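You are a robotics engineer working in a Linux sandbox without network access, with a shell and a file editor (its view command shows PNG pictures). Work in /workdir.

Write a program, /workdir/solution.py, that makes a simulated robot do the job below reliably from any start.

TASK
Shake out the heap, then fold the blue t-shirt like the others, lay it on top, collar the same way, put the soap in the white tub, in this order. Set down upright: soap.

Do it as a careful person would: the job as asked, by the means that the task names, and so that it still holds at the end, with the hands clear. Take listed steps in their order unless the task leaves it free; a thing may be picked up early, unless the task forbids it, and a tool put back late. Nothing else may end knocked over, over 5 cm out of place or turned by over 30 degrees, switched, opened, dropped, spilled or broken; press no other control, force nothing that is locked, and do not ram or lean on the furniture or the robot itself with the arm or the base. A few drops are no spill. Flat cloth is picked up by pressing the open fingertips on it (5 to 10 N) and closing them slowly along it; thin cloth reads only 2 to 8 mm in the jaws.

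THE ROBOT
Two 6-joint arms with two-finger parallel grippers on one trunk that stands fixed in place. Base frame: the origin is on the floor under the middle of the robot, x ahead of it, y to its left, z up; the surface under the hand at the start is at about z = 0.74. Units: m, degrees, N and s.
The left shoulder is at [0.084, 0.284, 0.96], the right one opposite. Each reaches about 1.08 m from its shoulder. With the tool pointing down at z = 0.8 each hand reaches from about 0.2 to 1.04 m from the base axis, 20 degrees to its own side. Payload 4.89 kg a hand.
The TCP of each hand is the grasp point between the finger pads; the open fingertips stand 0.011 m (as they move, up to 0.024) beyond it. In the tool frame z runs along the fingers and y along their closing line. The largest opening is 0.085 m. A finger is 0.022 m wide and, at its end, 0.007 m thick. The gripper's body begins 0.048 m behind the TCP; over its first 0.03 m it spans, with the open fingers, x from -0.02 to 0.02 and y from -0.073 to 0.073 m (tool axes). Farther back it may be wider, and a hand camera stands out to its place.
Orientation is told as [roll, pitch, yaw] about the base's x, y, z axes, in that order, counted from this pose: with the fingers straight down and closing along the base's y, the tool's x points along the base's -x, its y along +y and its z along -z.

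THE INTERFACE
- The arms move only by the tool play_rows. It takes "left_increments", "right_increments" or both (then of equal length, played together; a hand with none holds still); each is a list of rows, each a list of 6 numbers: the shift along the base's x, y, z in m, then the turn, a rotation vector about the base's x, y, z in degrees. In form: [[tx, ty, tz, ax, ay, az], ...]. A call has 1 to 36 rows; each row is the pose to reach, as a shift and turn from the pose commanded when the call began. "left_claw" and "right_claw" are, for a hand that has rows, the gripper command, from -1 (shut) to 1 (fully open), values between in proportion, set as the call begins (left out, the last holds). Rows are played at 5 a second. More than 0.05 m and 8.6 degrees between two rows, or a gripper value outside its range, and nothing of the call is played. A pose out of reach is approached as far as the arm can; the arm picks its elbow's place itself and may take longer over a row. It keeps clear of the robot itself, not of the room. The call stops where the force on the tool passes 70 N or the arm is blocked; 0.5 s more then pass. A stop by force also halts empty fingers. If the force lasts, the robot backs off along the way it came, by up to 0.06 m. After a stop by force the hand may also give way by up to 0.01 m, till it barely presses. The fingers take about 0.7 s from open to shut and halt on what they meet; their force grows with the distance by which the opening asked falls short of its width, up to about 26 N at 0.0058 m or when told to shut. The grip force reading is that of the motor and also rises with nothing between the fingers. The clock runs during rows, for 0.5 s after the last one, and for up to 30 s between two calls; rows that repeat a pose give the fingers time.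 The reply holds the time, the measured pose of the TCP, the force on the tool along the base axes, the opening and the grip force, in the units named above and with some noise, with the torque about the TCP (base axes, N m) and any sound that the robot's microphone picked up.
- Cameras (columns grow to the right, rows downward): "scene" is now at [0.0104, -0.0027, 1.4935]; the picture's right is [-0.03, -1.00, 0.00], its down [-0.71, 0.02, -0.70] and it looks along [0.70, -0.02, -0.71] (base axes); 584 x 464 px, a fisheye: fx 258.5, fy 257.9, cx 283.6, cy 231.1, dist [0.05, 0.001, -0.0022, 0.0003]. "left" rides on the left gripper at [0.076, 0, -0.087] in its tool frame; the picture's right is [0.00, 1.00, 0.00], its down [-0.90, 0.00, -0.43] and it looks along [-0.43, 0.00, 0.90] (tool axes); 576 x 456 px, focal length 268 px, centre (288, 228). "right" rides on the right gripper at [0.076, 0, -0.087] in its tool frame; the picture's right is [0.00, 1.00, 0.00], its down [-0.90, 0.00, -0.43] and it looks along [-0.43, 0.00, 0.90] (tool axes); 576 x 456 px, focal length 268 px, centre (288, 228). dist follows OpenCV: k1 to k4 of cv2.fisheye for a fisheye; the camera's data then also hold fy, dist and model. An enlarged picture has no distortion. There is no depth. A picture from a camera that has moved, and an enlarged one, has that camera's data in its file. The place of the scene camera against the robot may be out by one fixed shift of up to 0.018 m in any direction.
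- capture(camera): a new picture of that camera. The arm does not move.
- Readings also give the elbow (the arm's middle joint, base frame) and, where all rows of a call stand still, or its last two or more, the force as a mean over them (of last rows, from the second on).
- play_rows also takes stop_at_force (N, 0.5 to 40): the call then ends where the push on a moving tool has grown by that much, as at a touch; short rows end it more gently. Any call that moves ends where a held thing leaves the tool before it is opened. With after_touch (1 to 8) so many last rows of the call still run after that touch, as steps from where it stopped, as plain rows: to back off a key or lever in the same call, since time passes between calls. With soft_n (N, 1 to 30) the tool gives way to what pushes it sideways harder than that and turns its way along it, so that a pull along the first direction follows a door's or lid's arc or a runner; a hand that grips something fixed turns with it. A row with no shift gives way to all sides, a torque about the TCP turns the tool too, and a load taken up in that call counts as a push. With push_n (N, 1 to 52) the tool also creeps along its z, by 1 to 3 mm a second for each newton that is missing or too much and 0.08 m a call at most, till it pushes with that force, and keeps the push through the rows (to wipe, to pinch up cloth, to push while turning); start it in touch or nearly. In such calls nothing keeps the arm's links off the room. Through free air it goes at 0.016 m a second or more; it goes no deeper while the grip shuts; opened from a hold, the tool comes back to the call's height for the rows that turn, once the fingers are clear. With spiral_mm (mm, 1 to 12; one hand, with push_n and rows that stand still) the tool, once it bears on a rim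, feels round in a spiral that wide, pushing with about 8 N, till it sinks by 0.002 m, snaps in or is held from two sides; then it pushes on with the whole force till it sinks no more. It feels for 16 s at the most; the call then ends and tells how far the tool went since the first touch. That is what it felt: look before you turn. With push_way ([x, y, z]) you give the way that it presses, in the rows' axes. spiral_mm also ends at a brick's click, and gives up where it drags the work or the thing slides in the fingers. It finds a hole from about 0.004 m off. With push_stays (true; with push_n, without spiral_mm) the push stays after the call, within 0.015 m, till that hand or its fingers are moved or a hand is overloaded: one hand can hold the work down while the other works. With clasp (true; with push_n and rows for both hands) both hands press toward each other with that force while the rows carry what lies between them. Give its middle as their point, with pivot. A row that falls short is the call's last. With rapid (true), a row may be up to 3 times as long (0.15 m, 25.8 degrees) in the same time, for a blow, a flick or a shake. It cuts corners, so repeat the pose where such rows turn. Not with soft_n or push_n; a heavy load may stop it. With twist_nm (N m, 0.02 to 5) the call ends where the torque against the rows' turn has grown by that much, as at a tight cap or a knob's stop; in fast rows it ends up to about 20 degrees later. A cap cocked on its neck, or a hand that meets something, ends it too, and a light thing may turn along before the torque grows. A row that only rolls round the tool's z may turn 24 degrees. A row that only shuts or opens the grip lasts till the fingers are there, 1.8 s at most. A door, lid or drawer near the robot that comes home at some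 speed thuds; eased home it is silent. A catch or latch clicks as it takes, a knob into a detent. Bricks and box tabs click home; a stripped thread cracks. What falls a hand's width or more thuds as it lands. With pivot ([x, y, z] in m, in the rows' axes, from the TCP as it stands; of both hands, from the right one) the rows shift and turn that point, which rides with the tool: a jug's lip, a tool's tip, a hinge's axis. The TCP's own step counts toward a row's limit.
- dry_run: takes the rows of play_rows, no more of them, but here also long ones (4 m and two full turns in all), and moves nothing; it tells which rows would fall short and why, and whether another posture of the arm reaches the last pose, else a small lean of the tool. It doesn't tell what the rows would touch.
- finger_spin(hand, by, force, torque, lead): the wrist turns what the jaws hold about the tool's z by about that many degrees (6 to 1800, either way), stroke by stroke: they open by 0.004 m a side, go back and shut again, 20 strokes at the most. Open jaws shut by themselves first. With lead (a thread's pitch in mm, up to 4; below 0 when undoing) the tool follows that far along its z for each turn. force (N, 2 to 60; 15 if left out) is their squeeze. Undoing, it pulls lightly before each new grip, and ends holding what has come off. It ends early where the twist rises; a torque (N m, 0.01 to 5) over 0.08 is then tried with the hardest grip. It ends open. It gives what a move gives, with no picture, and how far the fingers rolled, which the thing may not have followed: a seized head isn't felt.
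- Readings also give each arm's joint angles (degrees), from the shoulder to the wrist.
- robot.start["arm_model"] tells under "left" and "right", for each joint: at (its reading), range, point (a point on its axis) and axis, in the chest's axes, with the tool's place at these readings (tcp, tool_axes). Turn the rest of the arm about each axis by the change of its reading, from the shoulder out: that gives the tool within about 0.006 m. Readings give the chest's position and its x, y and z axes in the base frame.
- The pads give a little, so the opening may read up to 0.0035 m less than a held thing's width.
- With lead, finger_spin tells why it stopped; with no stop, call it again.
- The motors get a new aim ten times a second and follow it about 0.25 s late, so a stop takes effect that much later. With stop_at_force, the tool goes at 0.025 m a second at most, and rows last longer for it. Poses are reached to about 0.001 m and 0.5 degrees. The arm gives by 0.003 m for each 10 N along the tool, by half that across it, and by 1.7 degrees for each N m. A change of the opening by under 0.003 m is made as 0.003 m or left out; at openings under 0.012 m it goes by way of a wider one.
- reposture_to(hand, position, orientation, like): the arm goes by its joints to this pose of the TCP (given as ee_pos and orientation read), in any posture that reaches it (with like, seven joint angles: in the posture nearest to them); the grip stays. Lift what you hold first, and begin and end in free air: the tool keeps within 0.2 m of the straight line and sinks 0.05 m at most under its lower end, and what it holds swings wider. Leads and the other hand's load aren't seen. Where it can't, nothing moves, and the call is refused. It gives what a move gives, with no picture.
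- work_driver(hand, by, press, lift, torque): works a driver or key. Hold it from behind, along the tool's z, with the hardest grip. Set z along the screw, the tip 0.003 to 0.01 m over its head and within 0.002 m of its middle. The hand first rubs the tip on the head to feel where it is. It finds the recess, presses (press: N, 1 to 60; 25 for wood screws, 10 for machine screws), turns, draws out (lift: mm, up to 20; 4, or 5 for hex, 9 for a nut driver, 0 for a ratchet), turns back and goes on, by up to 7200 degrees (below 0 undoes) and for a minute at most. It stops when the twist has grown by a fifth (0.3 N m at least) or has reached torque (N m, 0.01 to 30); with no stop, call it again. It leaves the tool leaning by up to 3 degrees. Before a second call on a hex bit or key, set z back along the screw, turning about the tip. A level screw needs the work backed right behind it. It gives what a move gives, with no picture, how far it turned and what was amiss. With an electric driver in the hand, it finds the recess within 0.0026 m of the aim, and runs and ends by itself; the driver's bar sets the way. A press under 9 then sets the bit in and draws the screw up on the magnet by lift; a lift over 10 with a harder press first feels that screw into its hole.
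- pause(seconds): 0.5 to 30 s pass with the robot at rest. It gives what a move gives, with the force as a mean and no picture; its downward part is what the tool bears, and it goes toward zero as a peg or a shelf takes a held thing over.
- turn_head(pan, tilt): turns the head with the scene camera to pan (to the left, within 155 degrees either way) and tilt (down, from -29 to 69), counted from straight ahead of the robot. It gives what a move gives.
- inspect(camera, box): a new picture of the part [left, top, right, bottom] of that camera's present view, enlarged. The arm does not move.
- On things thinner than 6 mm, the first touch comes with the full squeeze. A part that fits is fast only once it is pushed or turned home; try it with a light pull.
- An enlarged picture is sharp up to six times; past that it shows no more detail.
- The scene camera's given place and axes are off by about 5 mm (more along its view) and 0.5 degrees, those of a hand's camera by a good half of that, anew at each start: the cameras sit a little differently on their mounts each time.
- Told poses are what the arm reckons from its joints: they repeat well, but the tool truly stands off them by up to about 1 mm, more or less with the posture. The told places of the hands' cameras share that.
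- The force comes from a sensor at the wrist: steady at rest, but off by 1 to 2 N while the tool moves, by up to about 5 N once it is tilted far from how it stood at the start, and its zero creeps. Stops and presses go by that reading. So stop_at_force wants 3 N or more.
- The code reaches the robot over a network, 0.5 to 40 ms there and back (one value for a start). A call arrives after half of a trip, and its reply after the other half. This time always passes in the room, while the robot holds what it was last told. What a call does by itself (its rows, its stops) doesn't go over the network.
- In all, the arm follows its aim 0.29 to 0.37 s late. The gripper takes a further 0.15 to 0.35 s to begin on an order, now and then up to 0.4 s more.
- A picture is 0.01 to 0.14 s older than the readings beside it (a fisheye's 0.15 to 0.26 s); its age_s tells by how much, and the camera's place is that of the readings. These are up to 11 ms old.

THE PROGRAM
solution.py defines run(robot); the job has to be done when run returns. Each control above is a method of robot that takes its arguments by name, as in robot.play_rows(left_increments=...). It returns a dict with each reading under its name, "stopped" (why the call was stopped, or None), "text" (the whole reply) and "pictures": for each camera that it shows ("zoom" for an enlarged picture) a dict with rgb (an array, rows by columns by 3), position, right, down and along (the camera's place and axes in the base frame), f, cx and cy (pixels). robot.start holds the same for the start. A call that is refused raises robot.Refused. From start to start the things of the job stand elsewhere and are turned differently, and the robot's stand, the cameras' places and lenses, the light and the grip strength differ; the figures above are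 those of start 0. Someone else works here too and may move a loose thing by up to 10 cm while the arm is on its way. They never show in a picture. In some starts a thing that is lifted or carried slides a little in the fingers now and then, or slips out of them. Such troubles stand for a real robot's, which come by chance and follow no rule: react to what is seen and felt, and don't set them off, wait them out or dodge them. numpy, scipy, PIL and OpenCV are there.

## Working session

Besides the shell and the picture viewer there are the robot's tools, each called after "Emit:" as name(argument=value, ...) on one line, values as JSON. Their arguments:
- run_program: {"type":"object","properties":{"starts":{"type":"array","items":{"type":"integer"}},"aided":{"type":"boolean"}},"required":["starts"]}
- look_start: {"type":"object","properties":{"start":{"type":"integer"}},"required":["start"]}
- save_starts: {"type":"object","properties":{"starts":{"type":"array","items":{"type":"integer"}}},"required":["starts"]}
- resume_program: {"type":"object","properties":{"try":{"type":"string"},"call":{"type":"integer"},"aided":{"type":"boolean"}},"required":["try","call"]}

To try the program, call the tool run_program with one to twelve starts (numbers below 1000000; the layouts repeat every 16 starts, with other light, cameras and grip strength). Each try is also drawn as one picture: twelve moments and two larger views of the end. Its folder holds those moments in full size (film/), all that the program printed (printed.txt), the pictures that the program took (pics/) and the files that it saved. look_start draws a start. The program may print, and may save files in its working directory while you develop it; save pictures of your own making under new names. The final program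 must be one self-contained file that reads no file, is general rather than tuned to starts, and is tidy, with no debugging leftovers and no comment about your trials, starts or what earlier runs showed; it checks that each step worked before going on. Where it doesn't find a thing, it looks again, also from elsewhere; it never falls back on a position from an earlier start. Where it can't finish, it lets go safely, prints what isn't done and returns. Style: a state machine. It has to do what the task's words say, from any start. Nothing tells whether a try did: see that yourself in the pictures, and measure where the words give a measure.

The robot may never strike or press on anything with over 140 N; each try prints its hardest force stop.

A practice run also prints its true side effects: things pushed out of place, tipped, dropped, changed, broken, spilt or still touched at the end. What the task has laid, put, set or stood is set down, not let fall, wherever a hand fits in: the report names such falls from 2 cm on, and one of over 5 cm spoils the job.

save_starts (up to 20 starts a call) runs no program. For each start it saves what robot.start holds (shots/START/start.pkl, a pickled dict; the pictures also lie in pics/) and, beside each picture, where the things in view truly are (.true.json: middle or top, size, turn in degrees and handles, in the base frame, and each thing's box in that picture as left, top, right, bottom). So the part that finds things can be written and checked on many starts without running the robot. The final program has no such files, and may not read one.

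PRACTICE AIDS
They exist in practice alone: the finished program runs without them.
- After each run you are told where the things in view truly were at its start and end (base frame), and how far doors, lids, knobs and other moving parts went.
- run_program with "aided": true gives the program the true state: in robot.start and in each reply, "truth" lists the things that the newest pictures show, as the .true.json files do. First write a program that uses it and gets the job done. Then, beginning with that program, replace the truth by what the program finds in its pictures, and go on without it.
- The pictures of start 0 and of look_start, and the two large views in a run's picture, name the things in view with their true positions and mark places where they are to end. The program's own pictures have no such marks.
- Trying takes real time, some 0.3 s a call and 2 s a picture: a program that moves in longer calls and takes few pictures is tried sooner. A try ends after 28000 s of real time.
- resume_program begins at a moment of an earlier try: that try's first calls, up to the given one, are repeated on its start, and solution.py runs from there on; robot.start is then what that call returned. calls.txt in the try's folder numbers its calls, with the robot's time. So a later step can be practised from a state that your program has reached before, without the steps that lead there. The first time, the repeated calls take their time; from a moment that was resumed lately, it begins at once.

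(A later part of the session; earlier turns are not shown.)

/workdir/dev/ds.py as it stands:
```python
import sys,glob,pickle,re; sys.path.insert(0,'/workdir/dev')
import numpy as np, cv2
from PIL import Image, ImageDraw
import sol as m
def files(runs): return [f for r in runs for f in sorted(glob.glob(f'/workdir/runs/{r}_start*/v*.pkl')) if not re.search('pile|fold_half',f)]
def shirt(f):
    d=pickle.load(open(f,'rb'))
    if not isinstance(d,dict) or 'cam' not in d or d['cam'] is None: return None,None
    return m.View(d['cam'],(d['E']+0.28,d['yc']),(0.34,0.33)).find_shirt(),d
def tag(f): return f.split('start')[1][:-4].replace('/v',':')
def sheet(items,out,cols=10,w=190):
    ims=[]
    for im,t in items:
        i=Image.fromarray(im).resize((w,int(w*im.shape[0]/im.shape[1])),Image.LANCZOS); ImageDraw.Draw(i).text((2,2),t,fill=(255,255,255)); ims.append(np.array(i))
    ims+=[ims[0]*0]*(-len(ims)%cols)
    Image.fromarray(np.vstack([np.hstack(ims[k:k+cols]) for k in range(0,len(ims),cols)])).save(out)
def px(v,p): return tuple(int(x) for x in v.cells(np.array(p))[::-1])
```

View /workdir/dev/v/a.png

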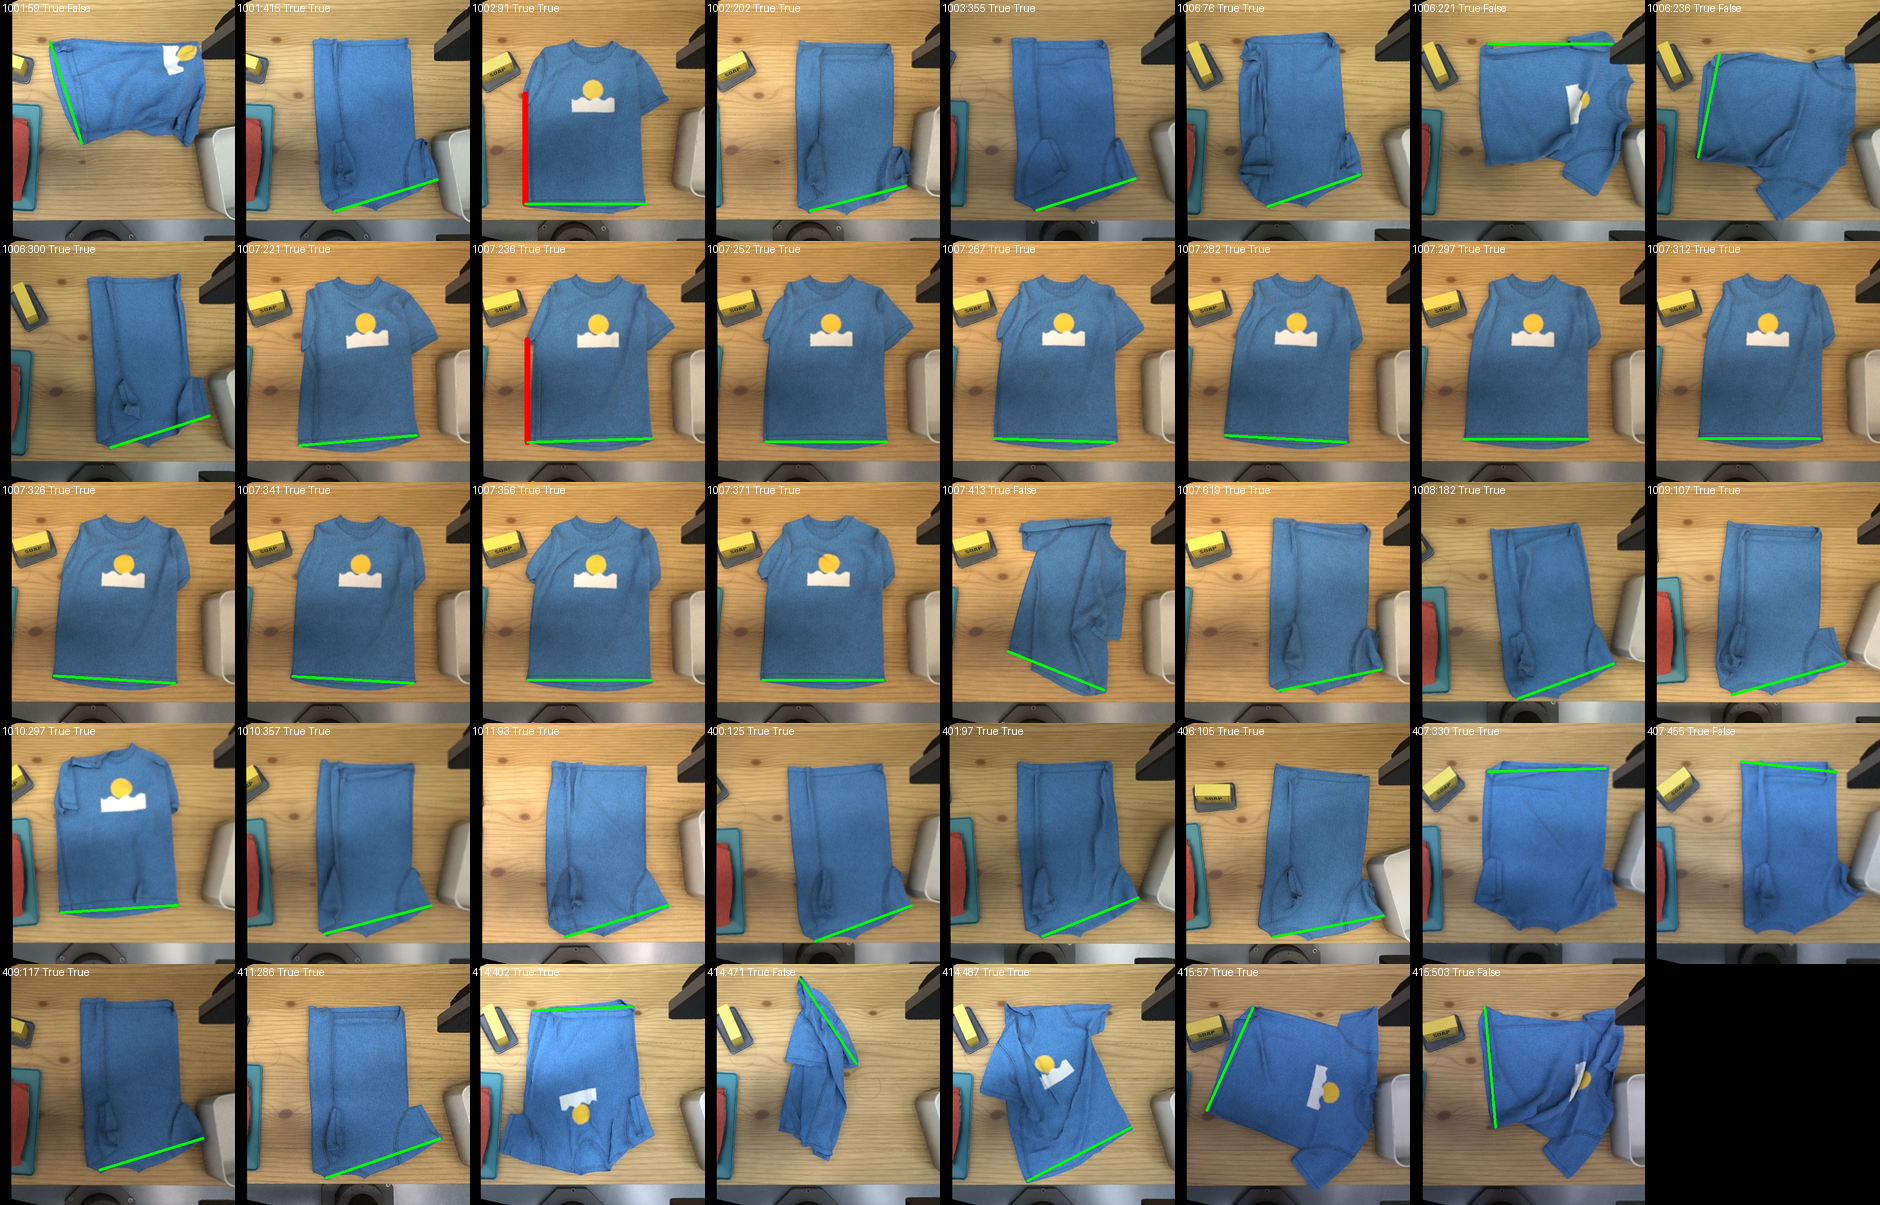

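Emit:
run_program(starts=[1012,1013,1014,1015,1016,1017,1018,1019,1020,1021,1022,1023], aided=false)

```text
start 1012: the program ran to its end; ended at 315 s after 162 calls; force stops 0; side effects: none; picture: runs/050_start1012/film.png
truly, at the start (base frame, m): blue t-shirt middle [0.747, 0.01, 0.775], its own corners (two of the hem, then the upper outer ends) [[0.828, 0.005, 0.742], [0.752, -0.013, 0.741], [0.73, 0.108, 0.741], [0.808, -0.063, 0.743]], the middle of its top edge [0.656, 0.063, 0.741], 17% lying open; soap middle [0.943, 0.281, 0.772], turned 53.0 degrees; wash tub top [0.706, -0.36, 0.744], turned -68.0 degrees; white tub middle [0.706, -0.36, 0.777], turned -68.0 degrees; folded red t-shirt middle [0.677, 0.43, 0.775], turned -83.0 degrees; folded white t-shirt middle [0.687, 0.438, 0.754], turned -85.0 degrees; t-shirt tray middle [0.681, 0.431, 0.746], turned -84.0 degrees
truly, at the end (base frame, m): blue t-shirt middle [0.67, 0.429, 0.799], its own corners (two of the hem, then the upper outer ends) [[0.79, 0.485, 0.797], [0.792, 0.392, 0.791], [0.656, 0.382, 0.79], [0.643, 0.491, 0.797]], the middle of its top edge [0.789, 0.435, 0.793], 28% lying open; soap middle [0.703, -0.36, 0.772], turned 52.0 degrees; wash tub top [0.706, -0.36, 0.744], turned -68.0 degrees
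Action 1: draw
Action 2: draw
Action 3: open
Action 4: shoulders
Action 5: hem
Action 6: smooth
Action 7: fold_side
Action 8: fold_side
Action 9: fold_half
Action 10: stack
Action 11: move_soap
Action 12: move_soap

start 1013: the program ran to its end; ended at 303 s after 164 calls; force stops 0; side effects: none; picture: runs/050_start1013/film.png
truly, at the start (base frame, m): blue t-shirt middle [0.715, -0.02, 0.775], its own corners (two of the hem, then the upper outer ends) [[0.634, -0.015, 0.742], [0.71, 0.003, 0.741], [0.732, -0.118, 0.741], [0.654, 0.053, 0.743]], the middle of its top edge [0.806, -0.072, 0.741], 17% lying open; soap middle [0.887, 0.316, 0.772], turned 84.0 degrees; wash tub top [0.636, -0.45, 0.744], turned -80.0 degrees; white tub middle [0.636, -0.45, 0.777], turned -80.0 degrees; folded red t-shirt middle [0.628, 0.388, 0.775], turned -80.0 degrees; folded white t-shirt middle [0.638, 0.398, 0.754], turned -82.0 degrees; t-shirt tray middle [0.632, 0.39, 0.746], turned -81.0 degrees
truly, at the end (base frame, m): blue t-shirt middle [0.626, 0.384, 0.798], its own corners (two of the hem, then the upper outer ends) [[0.691, 0.464, 0.789], [0.741, 0.3, 0.789], [0.649, 0.332, 0.79], [0.617, 0.478, 0.797]], the middle of its top edge [0.745, 0.403, 0.791], 29% lying open; soap middle [0.636, -0.452, 0.772], turned 85.0 degrees; wash tub top [0.636, -0.45, 0.744], turned -80.0 degrees; green shorts middle [0.626, 0.818, 0.777], its own corners (two of the hem, then the upper outer ends) [[0.574, 0.827, 0.745], [0.579, 0.709, 0.745], [0.688, 0.695, 0.747], [0.714, 0.844, 0.747]], the middle of its top edge [0.643, 0.74, 0.745], 18% lying open; red tub middle [0.626, 0.808, 0.777], turned -90.0 degrees
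Action 1: draw
Action 2: open
Action 3: open
Action 4: shoulders
Action 5: hem
Action 6: smooth
Action 7: fold_side
Action 8: fold_side
Action 9: fold_half
Action 10: stack
Action 11: move_soap
Action 12: move_soap

start 1014: the program ran to its end; ended at 1044 s after 725 calls; force stops 0; side effects: beach tee on the floor; picture: runs/050_start1014/film.png
truly, at the start (base frame, m): blue t-shirt middle [0.647, 0.11, 0.775], its own corners (two of the hem, then the upper outer ends) [[0.728, 0.105, 0.742], [0.652, 0.087, 0.741], [0.63, 0.208, 0.741], [0.708, 0.037, 0.743]], the middle of its top edge [0.556, 0.163, 0.741], 17% lying open; soap middle [0.813, 0.352, 0.772], turned 90.0 degrees; wash tub top [0.571, -0.243, 0.744], turned -73.0 degrees; folded red t-shirt middle [0.576, 0.508, 0.775], turned -83.0 degrees; folded white t-shirt middle [0.586, 0.516, 0.754], turned -85.0 degrees; white tub middle [0.571, -0.243, 0.777], turned -73.0 degrees; t-shirt tray middle [0.58, 0.509, 0.746], turned -84.0 degrees; small dish middle [0.813, 0.352, 0.745], turned 95.0 degrees
truly, at the end (base frame, m): blue t-shirt middle [0.343, 0.172, 0.024], its own corners (two of the hem, then the upper outer ends) [[0.185, 0.191, 0.012], [0.321, 0.059, 0.041], [0.332, 0.179, 0.001], [0.329, 0.272, 0.001]], the middle of its top edge [0.4, 0.111, 0.004], 23% lying open; soap middle [0.813, 0.352, 0.772], turned 90.0 degrees; wash tub top [0.571, -0.243, 0.744], turned -73.0 degrees; folded red t-shirt middle [0.576, 0.508, 0.775], turned -83.0 degrees
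Action 1: draw
draw: a move ended early: stopped in row 18 (left hand): the held thing left the tool; the commanded pose is now the measured one
Action 2: draw
retrieve: the fingers do not get hold of the cloth
Action 3: retrieve
retrieve: the fingers do not get hold of the cloth
Action 4: retrieve
retrieve: the fingers do not get hold of the cloth
Action 5: retrieve
retrieve: the fingers do not get hold of the cloth
Action 6: retrieve
retrieve: the fingers do not get hold of the cloth
Action 7: retrieve
retrieve: the fingers do not get hold of the cloth
Action 8: retrieve
retrieve: the fingers do not get hold of the cloth
Action 9: retrieve
retrieve: the fingers do not get hold of the cloth
Action 10: retrieve
retrieve: the fingers do not get hold of the cloth
Action 11: retrieve
retrieve: the fingers do not get hold of the cloth
Action 12: retrieve
retrieve: the fingers do not get hold of the cloth
Action 13: retrieve
retrieve: the fingers do not get hold of the cloth
Action 14: retrieve
retrieve: the fingers do not get hold of the cloth
Action 15: retrieve
retrieve: the fingers do not get hold of the cloth
Action 16: retrieve
retrieve: the fingers do not get hold of the cloth
Action 17: retrieve
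retrieve: the fingers do not get hold of the cloth
Action 18: retrieve
retrieve: the fingers do not get hold of the cloth
Action 19: retrieve
retrieve: the fingers do not get hold of the cloth
Action 20: retrieve
retrieve: the fingers do not get hold of the cloth
Action 21: retrieve
retrieve: the fingers do not get hold of the cloth
Action 22: retrieve
retrieve: the fingers do not get hold of the cloth
Action 23: retrieve
retrieve: the fingers do not get hold of the cloth
Action 24: retrieve
retrieve: the fingers do not get hold of the cloth
Action 25: retrieve
retrieve: the fingers do not get hold of the cloth
Action 26: retrieve
Not done: shake out the heap, fold the shirt, lay it on the pile, put the soap in the tub

start 1015: the program ran to its end; ended at 322 s after 173 calls; force stops 0; side effects: none; picture: runs/050_start1015/film.png
truly, at the start (base frame, m): blue t-shirt middle [0.615, 0.18, 0.775], its own corners (two of the hem, then the upper outer ends) [[0.534, 0.185, 0.742], [0.61, 0.203, 0.741], [0.632, 0.082, 0.741], [0.554, 0.253, 0.743]], the middle of its top edge [0.706, 0.127, 0.741], 17% lying open; soap middle [0.783, 0.413, 0.772], turned 127.0 degrees; wash tub top [0.576, -0.235, 0.744], turned -109.0 degrees; white tub middle [0.576, -0.235, 0.777], turned -109.0 degrees; folded red t-shirt middle [0.523, 0.544, 0.775], turned -87.0 degrees; small dish middle [0.783, 0.413, 0.745], turned 132.0 degrees; folded white t-shirt middle [0.532, 0.549, 0.754], turned -88.0 degrees; t-shirt tray middle [0.527, 0.545, 0.746], turned -88.0 degrees
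truly, at the end (base frame, m): blue t-shirt middle [0.517, 0.547, 0.799], its own corners (two of the hem, then the upper outer ends) [[0.636, 0.6, 0.802], [0.63, 0.511, 0.799], [0.524, 0.495, 0.793], [0.513, 0.603, 0.795]], the middle of its top edge [0.633, 0.555, 0.793], 28% lying open; soap middle [0.578, -0.239, 0.772], turned 127.0 degrees; wash tub top [0.576, -0.235, 0.744], turned -109.0 degrees; folded red t-shirt middle [0.523, 0.544, 0.775], turned -87.0 degrees; folded white t-shirt middle [0.532, 0.549, 0.754], turned -88.0 degrees
Action 1: draw
Action 2: shoulders
Action 3: open
Action 4: open
Action 5: shoulders
Action 6: hem
Action 7: smooth
Action 8: fold_side
Action 9: fold_side
Action 10: fold_half
Action 11: stack
Action 12: move_soap

start 1016: the program ran to its end; ended at 282 s after 151 calls; force stops 0; side effects: none; picture: runs/050_start1016/film.png
truly, at the start (base frame, m): blue t-shirt middle [0.597, 0.01, 0.775], its own corners (two of the hem, then the upper outer ends) [[0.678, 0.005, 0.742], [0.602, -0.013, 0.741], [0.58, 0.108, 0.741], [0.658, -0.063, 0.743]], the middle of its top edge [0.506, 0.063, 0.741], 17% lying open; soap middle [0.788, 0.378, 0.772], turned 100.0 degrees; wash tub top [0.539, -0.346, 0.744], turned -88.0 degrees; folded red t-shirt middle [0.528, 0.426, 0.775], turned -97.0 degrees; folded white t-shirt middle [0.534, 0.421, 0.754], turned -98.0 degrees; t-shirt tray middle [0.532, 0.426, 0.746], turned -98.0 degrees; small dish middle [0.788, 0.378, 0.745], turned 105.0 degrees; white tub middle [0.539, -0.346, 0.777], turned -88.0 degrees
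truly, at the end (base frame, m): blue t-shirt middle [0.519, 0.432, 0.799], its own corners (two of the hem, then the upper outer ends) [[0.629, 0.466, 0.789], [0.623, 0.349, 0.789], [0.494, 0.349, 0.794], [0.518, 0.502, 0.793]], the middle of its top edge [0.627, 0.417, 0.79], 29% lying open; soap middle [0.534, -0.348, 0.772], turned 100.0 degrees; wash tub top [0.539, -0.346, 0.744], turned -88.0 degrees; green shorts middle [0.527, 0.867, 0.777], its own corners (two of the hem, then the upper outer ends) [[0.475, 0.876, 0.745], [0.48, 0.759, 0.745], [0.588, 0.744, 0.747], [0.615, 0.894, 0.747]], the middle of its top edge [0.543, 0.789, 0.745], 18% lying open; red tub middle [0.526, 0.858, 0.777], turned -90.0 degrees
Action 1: draw
Action 2: open
Action 3: open
Action 4: open
Action 5: hem
Action 6: smooth
Action 7: fold_side
Action 8: fold_side
Action 9: fold_half
Action 10: stack
Action 11: move_soap

start 1017: the program ran to its end; ended at 344 s after 177 calls; force stops 0; side effects: none; picture: runs/050_start1017/film.png
truly, at the start (base frame, m): blue t-shirt middle [0.697, 0.06, 0.775], its own corners (two of the hem, then the upper outer ends) [[0.778, 0.055, 0.742], [0.702, 0.037, 0.741], [0.68, 0.158, 0.741], [0.758, -0.013, 0.743]], the middle of its top edge [0.606, 0.113, 0.741], 17% lying open; soap middle [0.881, 0.373, 0.772], turned -109.0 degrees; wash tub top [0.604, -0.302, 0.744], turned -81.0 degrees; white tub middle [0.604, -0.302, 0.777], turned -81.0 degrees; folded red t-shirt middle [0.628, 0.426, 0.775], turned -93.0 degrees; folded white t-shirt middle [0.634, 0.425, 0.754], turned -94.0 degrees; t-shirt tray middle [0.632, 0.426, 0.746], turned -94.0 degrees; green shorts middle [0.627, 0.917, 0.777], its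 own corners (two of the hem, then the upper outer ends) [[0.575, 0.926, 0.745], [0.58, 0.809, 0.745], [0.688, 0.794, 0.747], [0.715, 0.944, 0.747]], the middle of its top edge [0.643, 0.839, 0.745], 18% lying open
truly, at the end (base frame, m): blue t-shirt middle [0.628, 0.428, 0.797], its own corners (two of the hem, then the upper outer ends) [[0.742, 0.458, 0.793], [0.721, 0.381, 0.794], [0.666, 0.345, 0.797], [0.631, 0.528, 0.797]], the middle of its top edge [0.744, 0.418, 0.793], 28% lying open; soap middle [0.603, -0.304, 0.772], turned -109.0 degrees; wash tub top [0.604, -0.302, 0.744], turned -81.0 degrees
Action 1: draw
Action 2: draw
Action 3: draw
Action 4: open
Action 5: side
Action 6: shoulders
Action 7: hem
Action 8: smooth
Action 9: fold_side
Action 10: fold_side
Action 11: fold_half
Action 12: stack
Action 13: move_soap

start 1018: the program ran to its end; ended at 323 s after 164 calls; force stops 0; side effects: none; picture: runs/050_start1018/film.png
truly, at the start (base frame, m): blue t-shirt middle [0.665, 0.13, 0.775], its own corners (two of the hem, then the upper outer ends) [[0.584, 0.135, 0.742], [0.66, 0.153, 0.741], [0.682, 0.032, 0.741], [0.604, 0.203, 0.743]], the middle of its top edge [0.756, 0.077, 0.741], 17% lying open; soap middle [0.817, 0.35, 0.772], turned -65.0 degrees; wash tub top [0.58, -0.301, 0.744], turned -97.0 degrees; white tub middle [0.58, -0.301, 0.777], turned -97.0 degrees; folded red t-shirt middle [0.573, 0.512, 0.775], turned -87.0 degrees; folded white t-shirt middle [0.583, 0.516, 0.754], turned -88.0 degrees; t-shirt tray middle [0.577, 0.513, 0.746], turned -87.0 degrees; small dish middle [0.817, 0.35, 0.745], turned -60.0 degrees
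truly, at the end (base frame, m): blue t-shirt middle [0.568, 0.511, 0.799], its own corners (two of the hem, then the upper outer ends) [[0.674, 0.553, 0.794], [0.661, 0.45, 0.792], [0.532, 0.396, 0.781], [0.539, 0.612, 0.802]], the middle of its top edge [0.691, 0.514, 0.791], 28% lying open; soap middle [0.578, -0.298, 0.772], turned -64.0 degrees; wash tub top [0.58, -0.301, 0.744], turned -97.0 degrees; folded red t-shirt middle [0.573, 0.512, 0.775], turned -87.0 degrees
Action 1: draw
Action 2: open
Action 3: open
Action 4: open
Action 5: shoulders
Action 6: hem
Action 7: smooth
Action 8: fold_side
Action 9: fold_side
Action 10: fold_half
Action 11: stack
Action 12: move_soap

start 1019: the program ran to its end; ended at 291 s after 151 calls; force stops 0; side effects: none; picture: runs/050_start1019/film.png
truly, at the start (base frame, m): blue t-shirt middle [0.615, 0.18, 0.775], its own corners (two of the hem, then the upper outer ends) [[0.534, 0.185, 0.742], [0.61, 0.203, 0.741], [0.632, 0.082, 0.741], [0.554, 0.253, 0.743]], the middle of its top edge [0.706, 0.127, 0.741], 17% lying open; soap middle [0.781, 0.559, 0.772], turned 149.0 degrees; wash tub top [0.541, -0.208, 0.744], turned -74.0 degrees; folded red t-shirt middle [0.535, 0.6, 0.775], turned -91.0 degrees; folded white t-shirt middle [0.542, 0.601, 0.754], turned -93.0 degrees; t-shirt tray middle [0.54, 0.601, 0.746], turned -92.0 degrees; white tub middle [0.541, -0.208, 0.777], turned -74.0 degrees; small dish middle [0.781, 0.559, 0.745], turned 154.0 degrees
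truly, at the end (base frame, m): blue t-shirt middle [0.532, 0.594, 0.799], its own corners (two of the hem, then the upper outer ends) [[0.648, 0.637, 0.794], [0.643, 0.527, 0.796], [0.51, 0.498, 0.794], [0.51, 0.66, 0.798]], the middle of its top edge [0.654, 0.591, 0.793], 29% lying open; soap middle [0.537, -0.211, 0.772], turned 149.0 degrees; wash tub top [0.541, -0.208, 0.744], turned -74.0 degrees; folded red t-shirt middle [0.537, 0.595, 0.775], turned -93.0 degrees; folded white t-shirt middle [0.544, 0.594, 0.754], turned -94.0 degrees; t-shirt tray middle [0.54, 0.601, 0.746], turned -92.0 degrees
Action 1: draw
Action 2: open
Action 3: open
Action 4: open
Action 5: hem
Action 6: smooth
Action 7: fold_side
Action 8: fold_side
Action 9: fold_half
Action 10: stack
Action 11: move_soap

start 1020: the program ran to its end; ended at 437 s after 230 calls; force stops 0; side effects: none; picture: runs/050_start1020/film.png
truly, at the start (base frame, m): blue t-shirt middle [0.765, 0.13, 0.775], its own corners (two of the hem, then the upper outer ends) [[0.684, 0.135, 0.742], [0.76, 0.153, 0.741], [0.782, 0.032, 0.741], [0.704, 0.203, 0.743]], the middle of its top edge [0.856, 0.077, 0.741], 17% lying open; soap middle [0.901, 0.401, 0.772], turned 85.0 degrees; wash tub top [0.731, -0.302, 0.744], turned -83.0 degrees; white tub middle [0.731, -0.302, 0.777], turned -83.0 degrees; folded red t-shirt middle [0.672, 0.564, 0.775], turned -84.0 degrees
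truly, at the end (base frame, m): blue t-shirt middle [0.667, 0.568, 0.799], its own corners (two of the hem, then the upper outer ends) [[0.777, 0.607, 0.791], [0.79, 0.504, 0.8], [0.646, 0.491, 0.794], [0.665, 0.636, 0.795]], the middle of its top edge [0.786, 0.578, 0.795], 27% lying open; soap middle [0.728, -0.302, 0.772], turned 85.0 degrees; wash tub top [0.731, -0.302, 0.744], turned -83.0 degrees
Action 1: draw
spread: a move ended early: stopped in row 5 (left hand): the held thing left the tool; the commanded pose is now the measured one
Action 2: open
Action 3: draw
Action 4: open
Action 5: open
Action 6: open
Action 7: shoulders
Action 8: hem
Action 9: smooth
Action 10: fold_side
Action 11: fold_side
Action 12: fold_half
Action 13: stack
Action 14: move_soap
move_soap: the hand does not hold the soap
Action 15: move_soap
Action 16: move_soap
Action 17: move_soap

start 1021: the program ran to its end; ended at 323 s after 175 calls; force stops 0; side effects: none; picture: runs/050_start1021/film.png
truly, at the start (base frame, m): blue t-shirt middle [0.697, 0.06, 0.775], its own corners (two of the hem, then the upper outer ends) [[0.778, 0.055, 0.742], [0.702, 0.037, 0.741], [0.68, 0.158, 0.741], [0.758, -0.013, 0.743]], the middle of its top edge [0.606, 0.113, 0.741], 17% lying open; soap middle [0.879, 0.326, 0.772], turned 162.0 degrees; wash tub top [0.658, -0.354, 0.744], turned -84.0 degrees; white tub middle [0.658, -0.354, 0.777], turned -84.0 degrees; folded red t-shirt middle [0.615, 0.46, 0.775], turned -90.0 degrees; folded white t-shirt middle [0.621, 0.462, 0.754], turned -91.0 degrees; t-shirt tray middle [0.619, 0.461, 0.746], turned -90.0 degrees
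truly, at the end (base frame, m): blue t-shirt middle [0.613, 0.46, 0.798], its own corners (two of the hem, then the upper outer ends) [[0.723, 0.487, 0.791], [0.713, 0.374, 0.792], [0.646, 0.41, 0.79], [0.608, 0.51, 0.793]], the middle of its top edge [0.733, 0.455, 0.79], 28% lying open; soap middle [0.654, -0.358, 0.772], turned 163.0 degrees; wash tub top [0.658, -0.354, 0.744], turned -84.0 degrees
Action 1: draw
spread: a move ended early: stopped in row 5 (right hand): the held thing left the tool; the commanded pose is now the measured one
Action 2: open
Action 3: draw
Action 4: open
Action 5: shoulders
Action 6: hem
Action 7: smooth
Action 8: fold_side
Action 9: fold_side
Action 10: fold_half
Action 11: stack
Action 12: move_soap
Action 13: move_soap

start 1022: the program ran to its end; ended at 341 s after 179 calls; force stops 0; side effects: none; picture: runs/050_start1022/film.png
truly, at the start (base frame, m): blue t-shirt middle [0.765, 0.031, 0.775], its own corners (two of the hem, then the upper outer ends) [[0.684, 0.035, 0.742], [0.76, 0.053, 0.741], [0.782, -0.068, 0.741], [0.704, 0.103, 0.743]], the middle of its top edge [0.856, -0.022, 0.741], 17% lying open; soap middle [0.932, 0.333, 0.772], turned -156.0 degrees; wash tub top [0.68, -0.343, 0.744], turned -73.0 degrees; folded red t-shirt middle [0.666, 0.456, 0.775], turned -93.0 degrees; white tub middle [0.68, -0.343, 0.777], turned -73.0 degrees; folded white t-shirt middle [0.673, 0.455, 0.754], turned -94.0 degrees; t-shirt tray middle [0.67, 0.456, 0.746], turned -94.0 degrees; small dish middle [0.932, 0.333, 0.745], turned -151.0 degrees
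truly, at the end (base frame, m): blue t-shirt middle [0.66, 0.451, 0.799], its own corners (two of the hem, then the upper outer ends) [[0.766, 0.48, 0.791], [0.769, 0.402, 0.79], [0.657, 0.408, 0.798], [0.636, 0.554, 0.794]], the middle of its top edge [0.783, 0.44, 0.787], 26% lying open; soap middle [0.682, -0.342, 0.772], turned -158.0 degrees; wash tub top [0.68, -0.343, 0.744], turned -73.0 degrees
Action 1: draw
Action 2: open
Action 3: open
Action 4: open
Action 5: shoulders
Action 6: hem
Action 7: smooth
Action 8: fold_side
Action 9: fold_side
Action 10: fold_half
Action 11: stack
Action 12: move_soap
Action 13: move_soap

start 1023: the program ran to its end; ended at 382 s after 200 calls; force stops 0; side effects: none; picture: runs/050_start1023/film.png
truly, at the start (base frame, m): blue t-shirt middle [0.747, 0.01, 0.775], its own corners (two of the hem, then the upper outer ends) [[0.828, 0.005, 0.742], [0.752, -0.013, 0.741], [0.73, 0.108, 0.741], [0.808, -0.063, 0.743]], the middle of its top edge [0.656, 0.063, 0.741], 17% lying open; soap middle [0.926, 0.257, 0.772], turned 105.0 degrees; wash tub top [0.689, -0.361, 0.744], turned -88.0 degrees; white tub middle [0.689, -0.361, 0.777], turned -88.0 degrees; folded red t-shirt middle [0.681, 0.444, 0.775], turned -95.0 degrees; folded white t-shirt middle [0.688, 0.441, 0.754], turned -97.0 degrees; t-shirt tray middle [0.685, 0.445, 0.746], turned -96.0 degrees
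truly, at the end (base frame, m): blue t-shirt middle [0.672, 0.443, 0.8], its own corners (two of the hem, then the upper outer ends) [[0.799, 0.474, 0.803], [0.775, 0.374, 0.789], [0.657, 0.351, 0.802], [0.684, 0.496, 0.795]], the middle of its top edge [0.789, 0.435, 0.795], 27% lying open; soap middle [0.685, -0.362, 0.772], turned 106.0 degrees; wash tub top [0.689, -0.363, 0.744], turned -87.0 degrees
Action 1: draw
Action 2: draw
Action 3: draw
Action 4: draw
Action 5: open
Action 6: open
Action 7: shoulders
Action 8: hem
Action 9: fold_side
Action 10: fold_side
Action 11: fold_half
Action 12: stack
Action 13: move_soap
Action 14: move_soap
```

```bash
cd /workdir/dev; cp -r parts parts_050; cp ../solution.py solution_050.py; cat judge.py; ls ../runs | tail -15
```

```text
from ds import *
import json
def load(f):
    d=json.load(open(f[:-4]+'.json')); d['rgb']=np.array(Image.open(f).convert('RGB')); return d
def aim(p,h=0.03):
    H,W=p['rgb'].shape[:2]; ray=np.array(p['along'])+np.array(p['right'])*(W/2-p['cx'])/p['f']+np.array(p['down'])*(H/2-p['cy'])/p['f']
    return (np.array(p['position'])+ray*(0.74+h-p['position'][2])/ray[2])[:2]
if __name__=='__main__':
    items=[]
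    for d in sorted(glob.glob(f'/workdir/runs/{sys.argv[1]}_start*')):
        zs=sorted(glob.glob(d+'/pics/*_zoom.png'),key=lambda f:int(f.split('/')[-1].split('_')[0]))
        last=load(zs[-1]); c=aim(last)
        pile=next(filter(None,(m.View(load(z),c,(0.25,0.25),m.PILE.foot,0.001).find_pile() for z in zs[-2::-1])))
        v=m.View(last,pile.centre,(0.2,0.2),pile.top+0.006,0.001); s=v.find_shirt(); p=s.packet(pile.yaw,v.height)
        up,left=p.frame.measure(p.sun)
        print(d[-4:],'pile',pile.centre.round(3),np.round(pile.size[:2],3),'shirt',np.round(p.box.size[:2],3),'corner off %.3f'%np.abs((p.box.corners()-pile.corners())@pile.axes.T).max(),'turn %.1f'%(p.box.yaw-pile.yaw),'out %.3f fill %.2f sun %.3f %.3f crease %.3f'%(p.sticks_out,m.area_of(p.outline)/np.prod(p.box.size[:2]),p.box.size[0]/2-up,left,s.creases(p.box)))
        im=v.rgb.copy(); cv2.polylines(im,[np.round(v.cells(pile.corners())[:,::-1]).astype(np.int32)],True,(255,255,255),1)
        items.append((im,d[-4:]))
    sheet(items,'/workdir/dev/v/a.png',4,470)
049_start1009
049_start1010
049_start1011
050_start1012
050_start1013
050_start1014
050_start1015
050_start1016
050_start1017
050_start1018
050_start1019
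050_start1020
050_start1021
050_start1022
050_start1023
```

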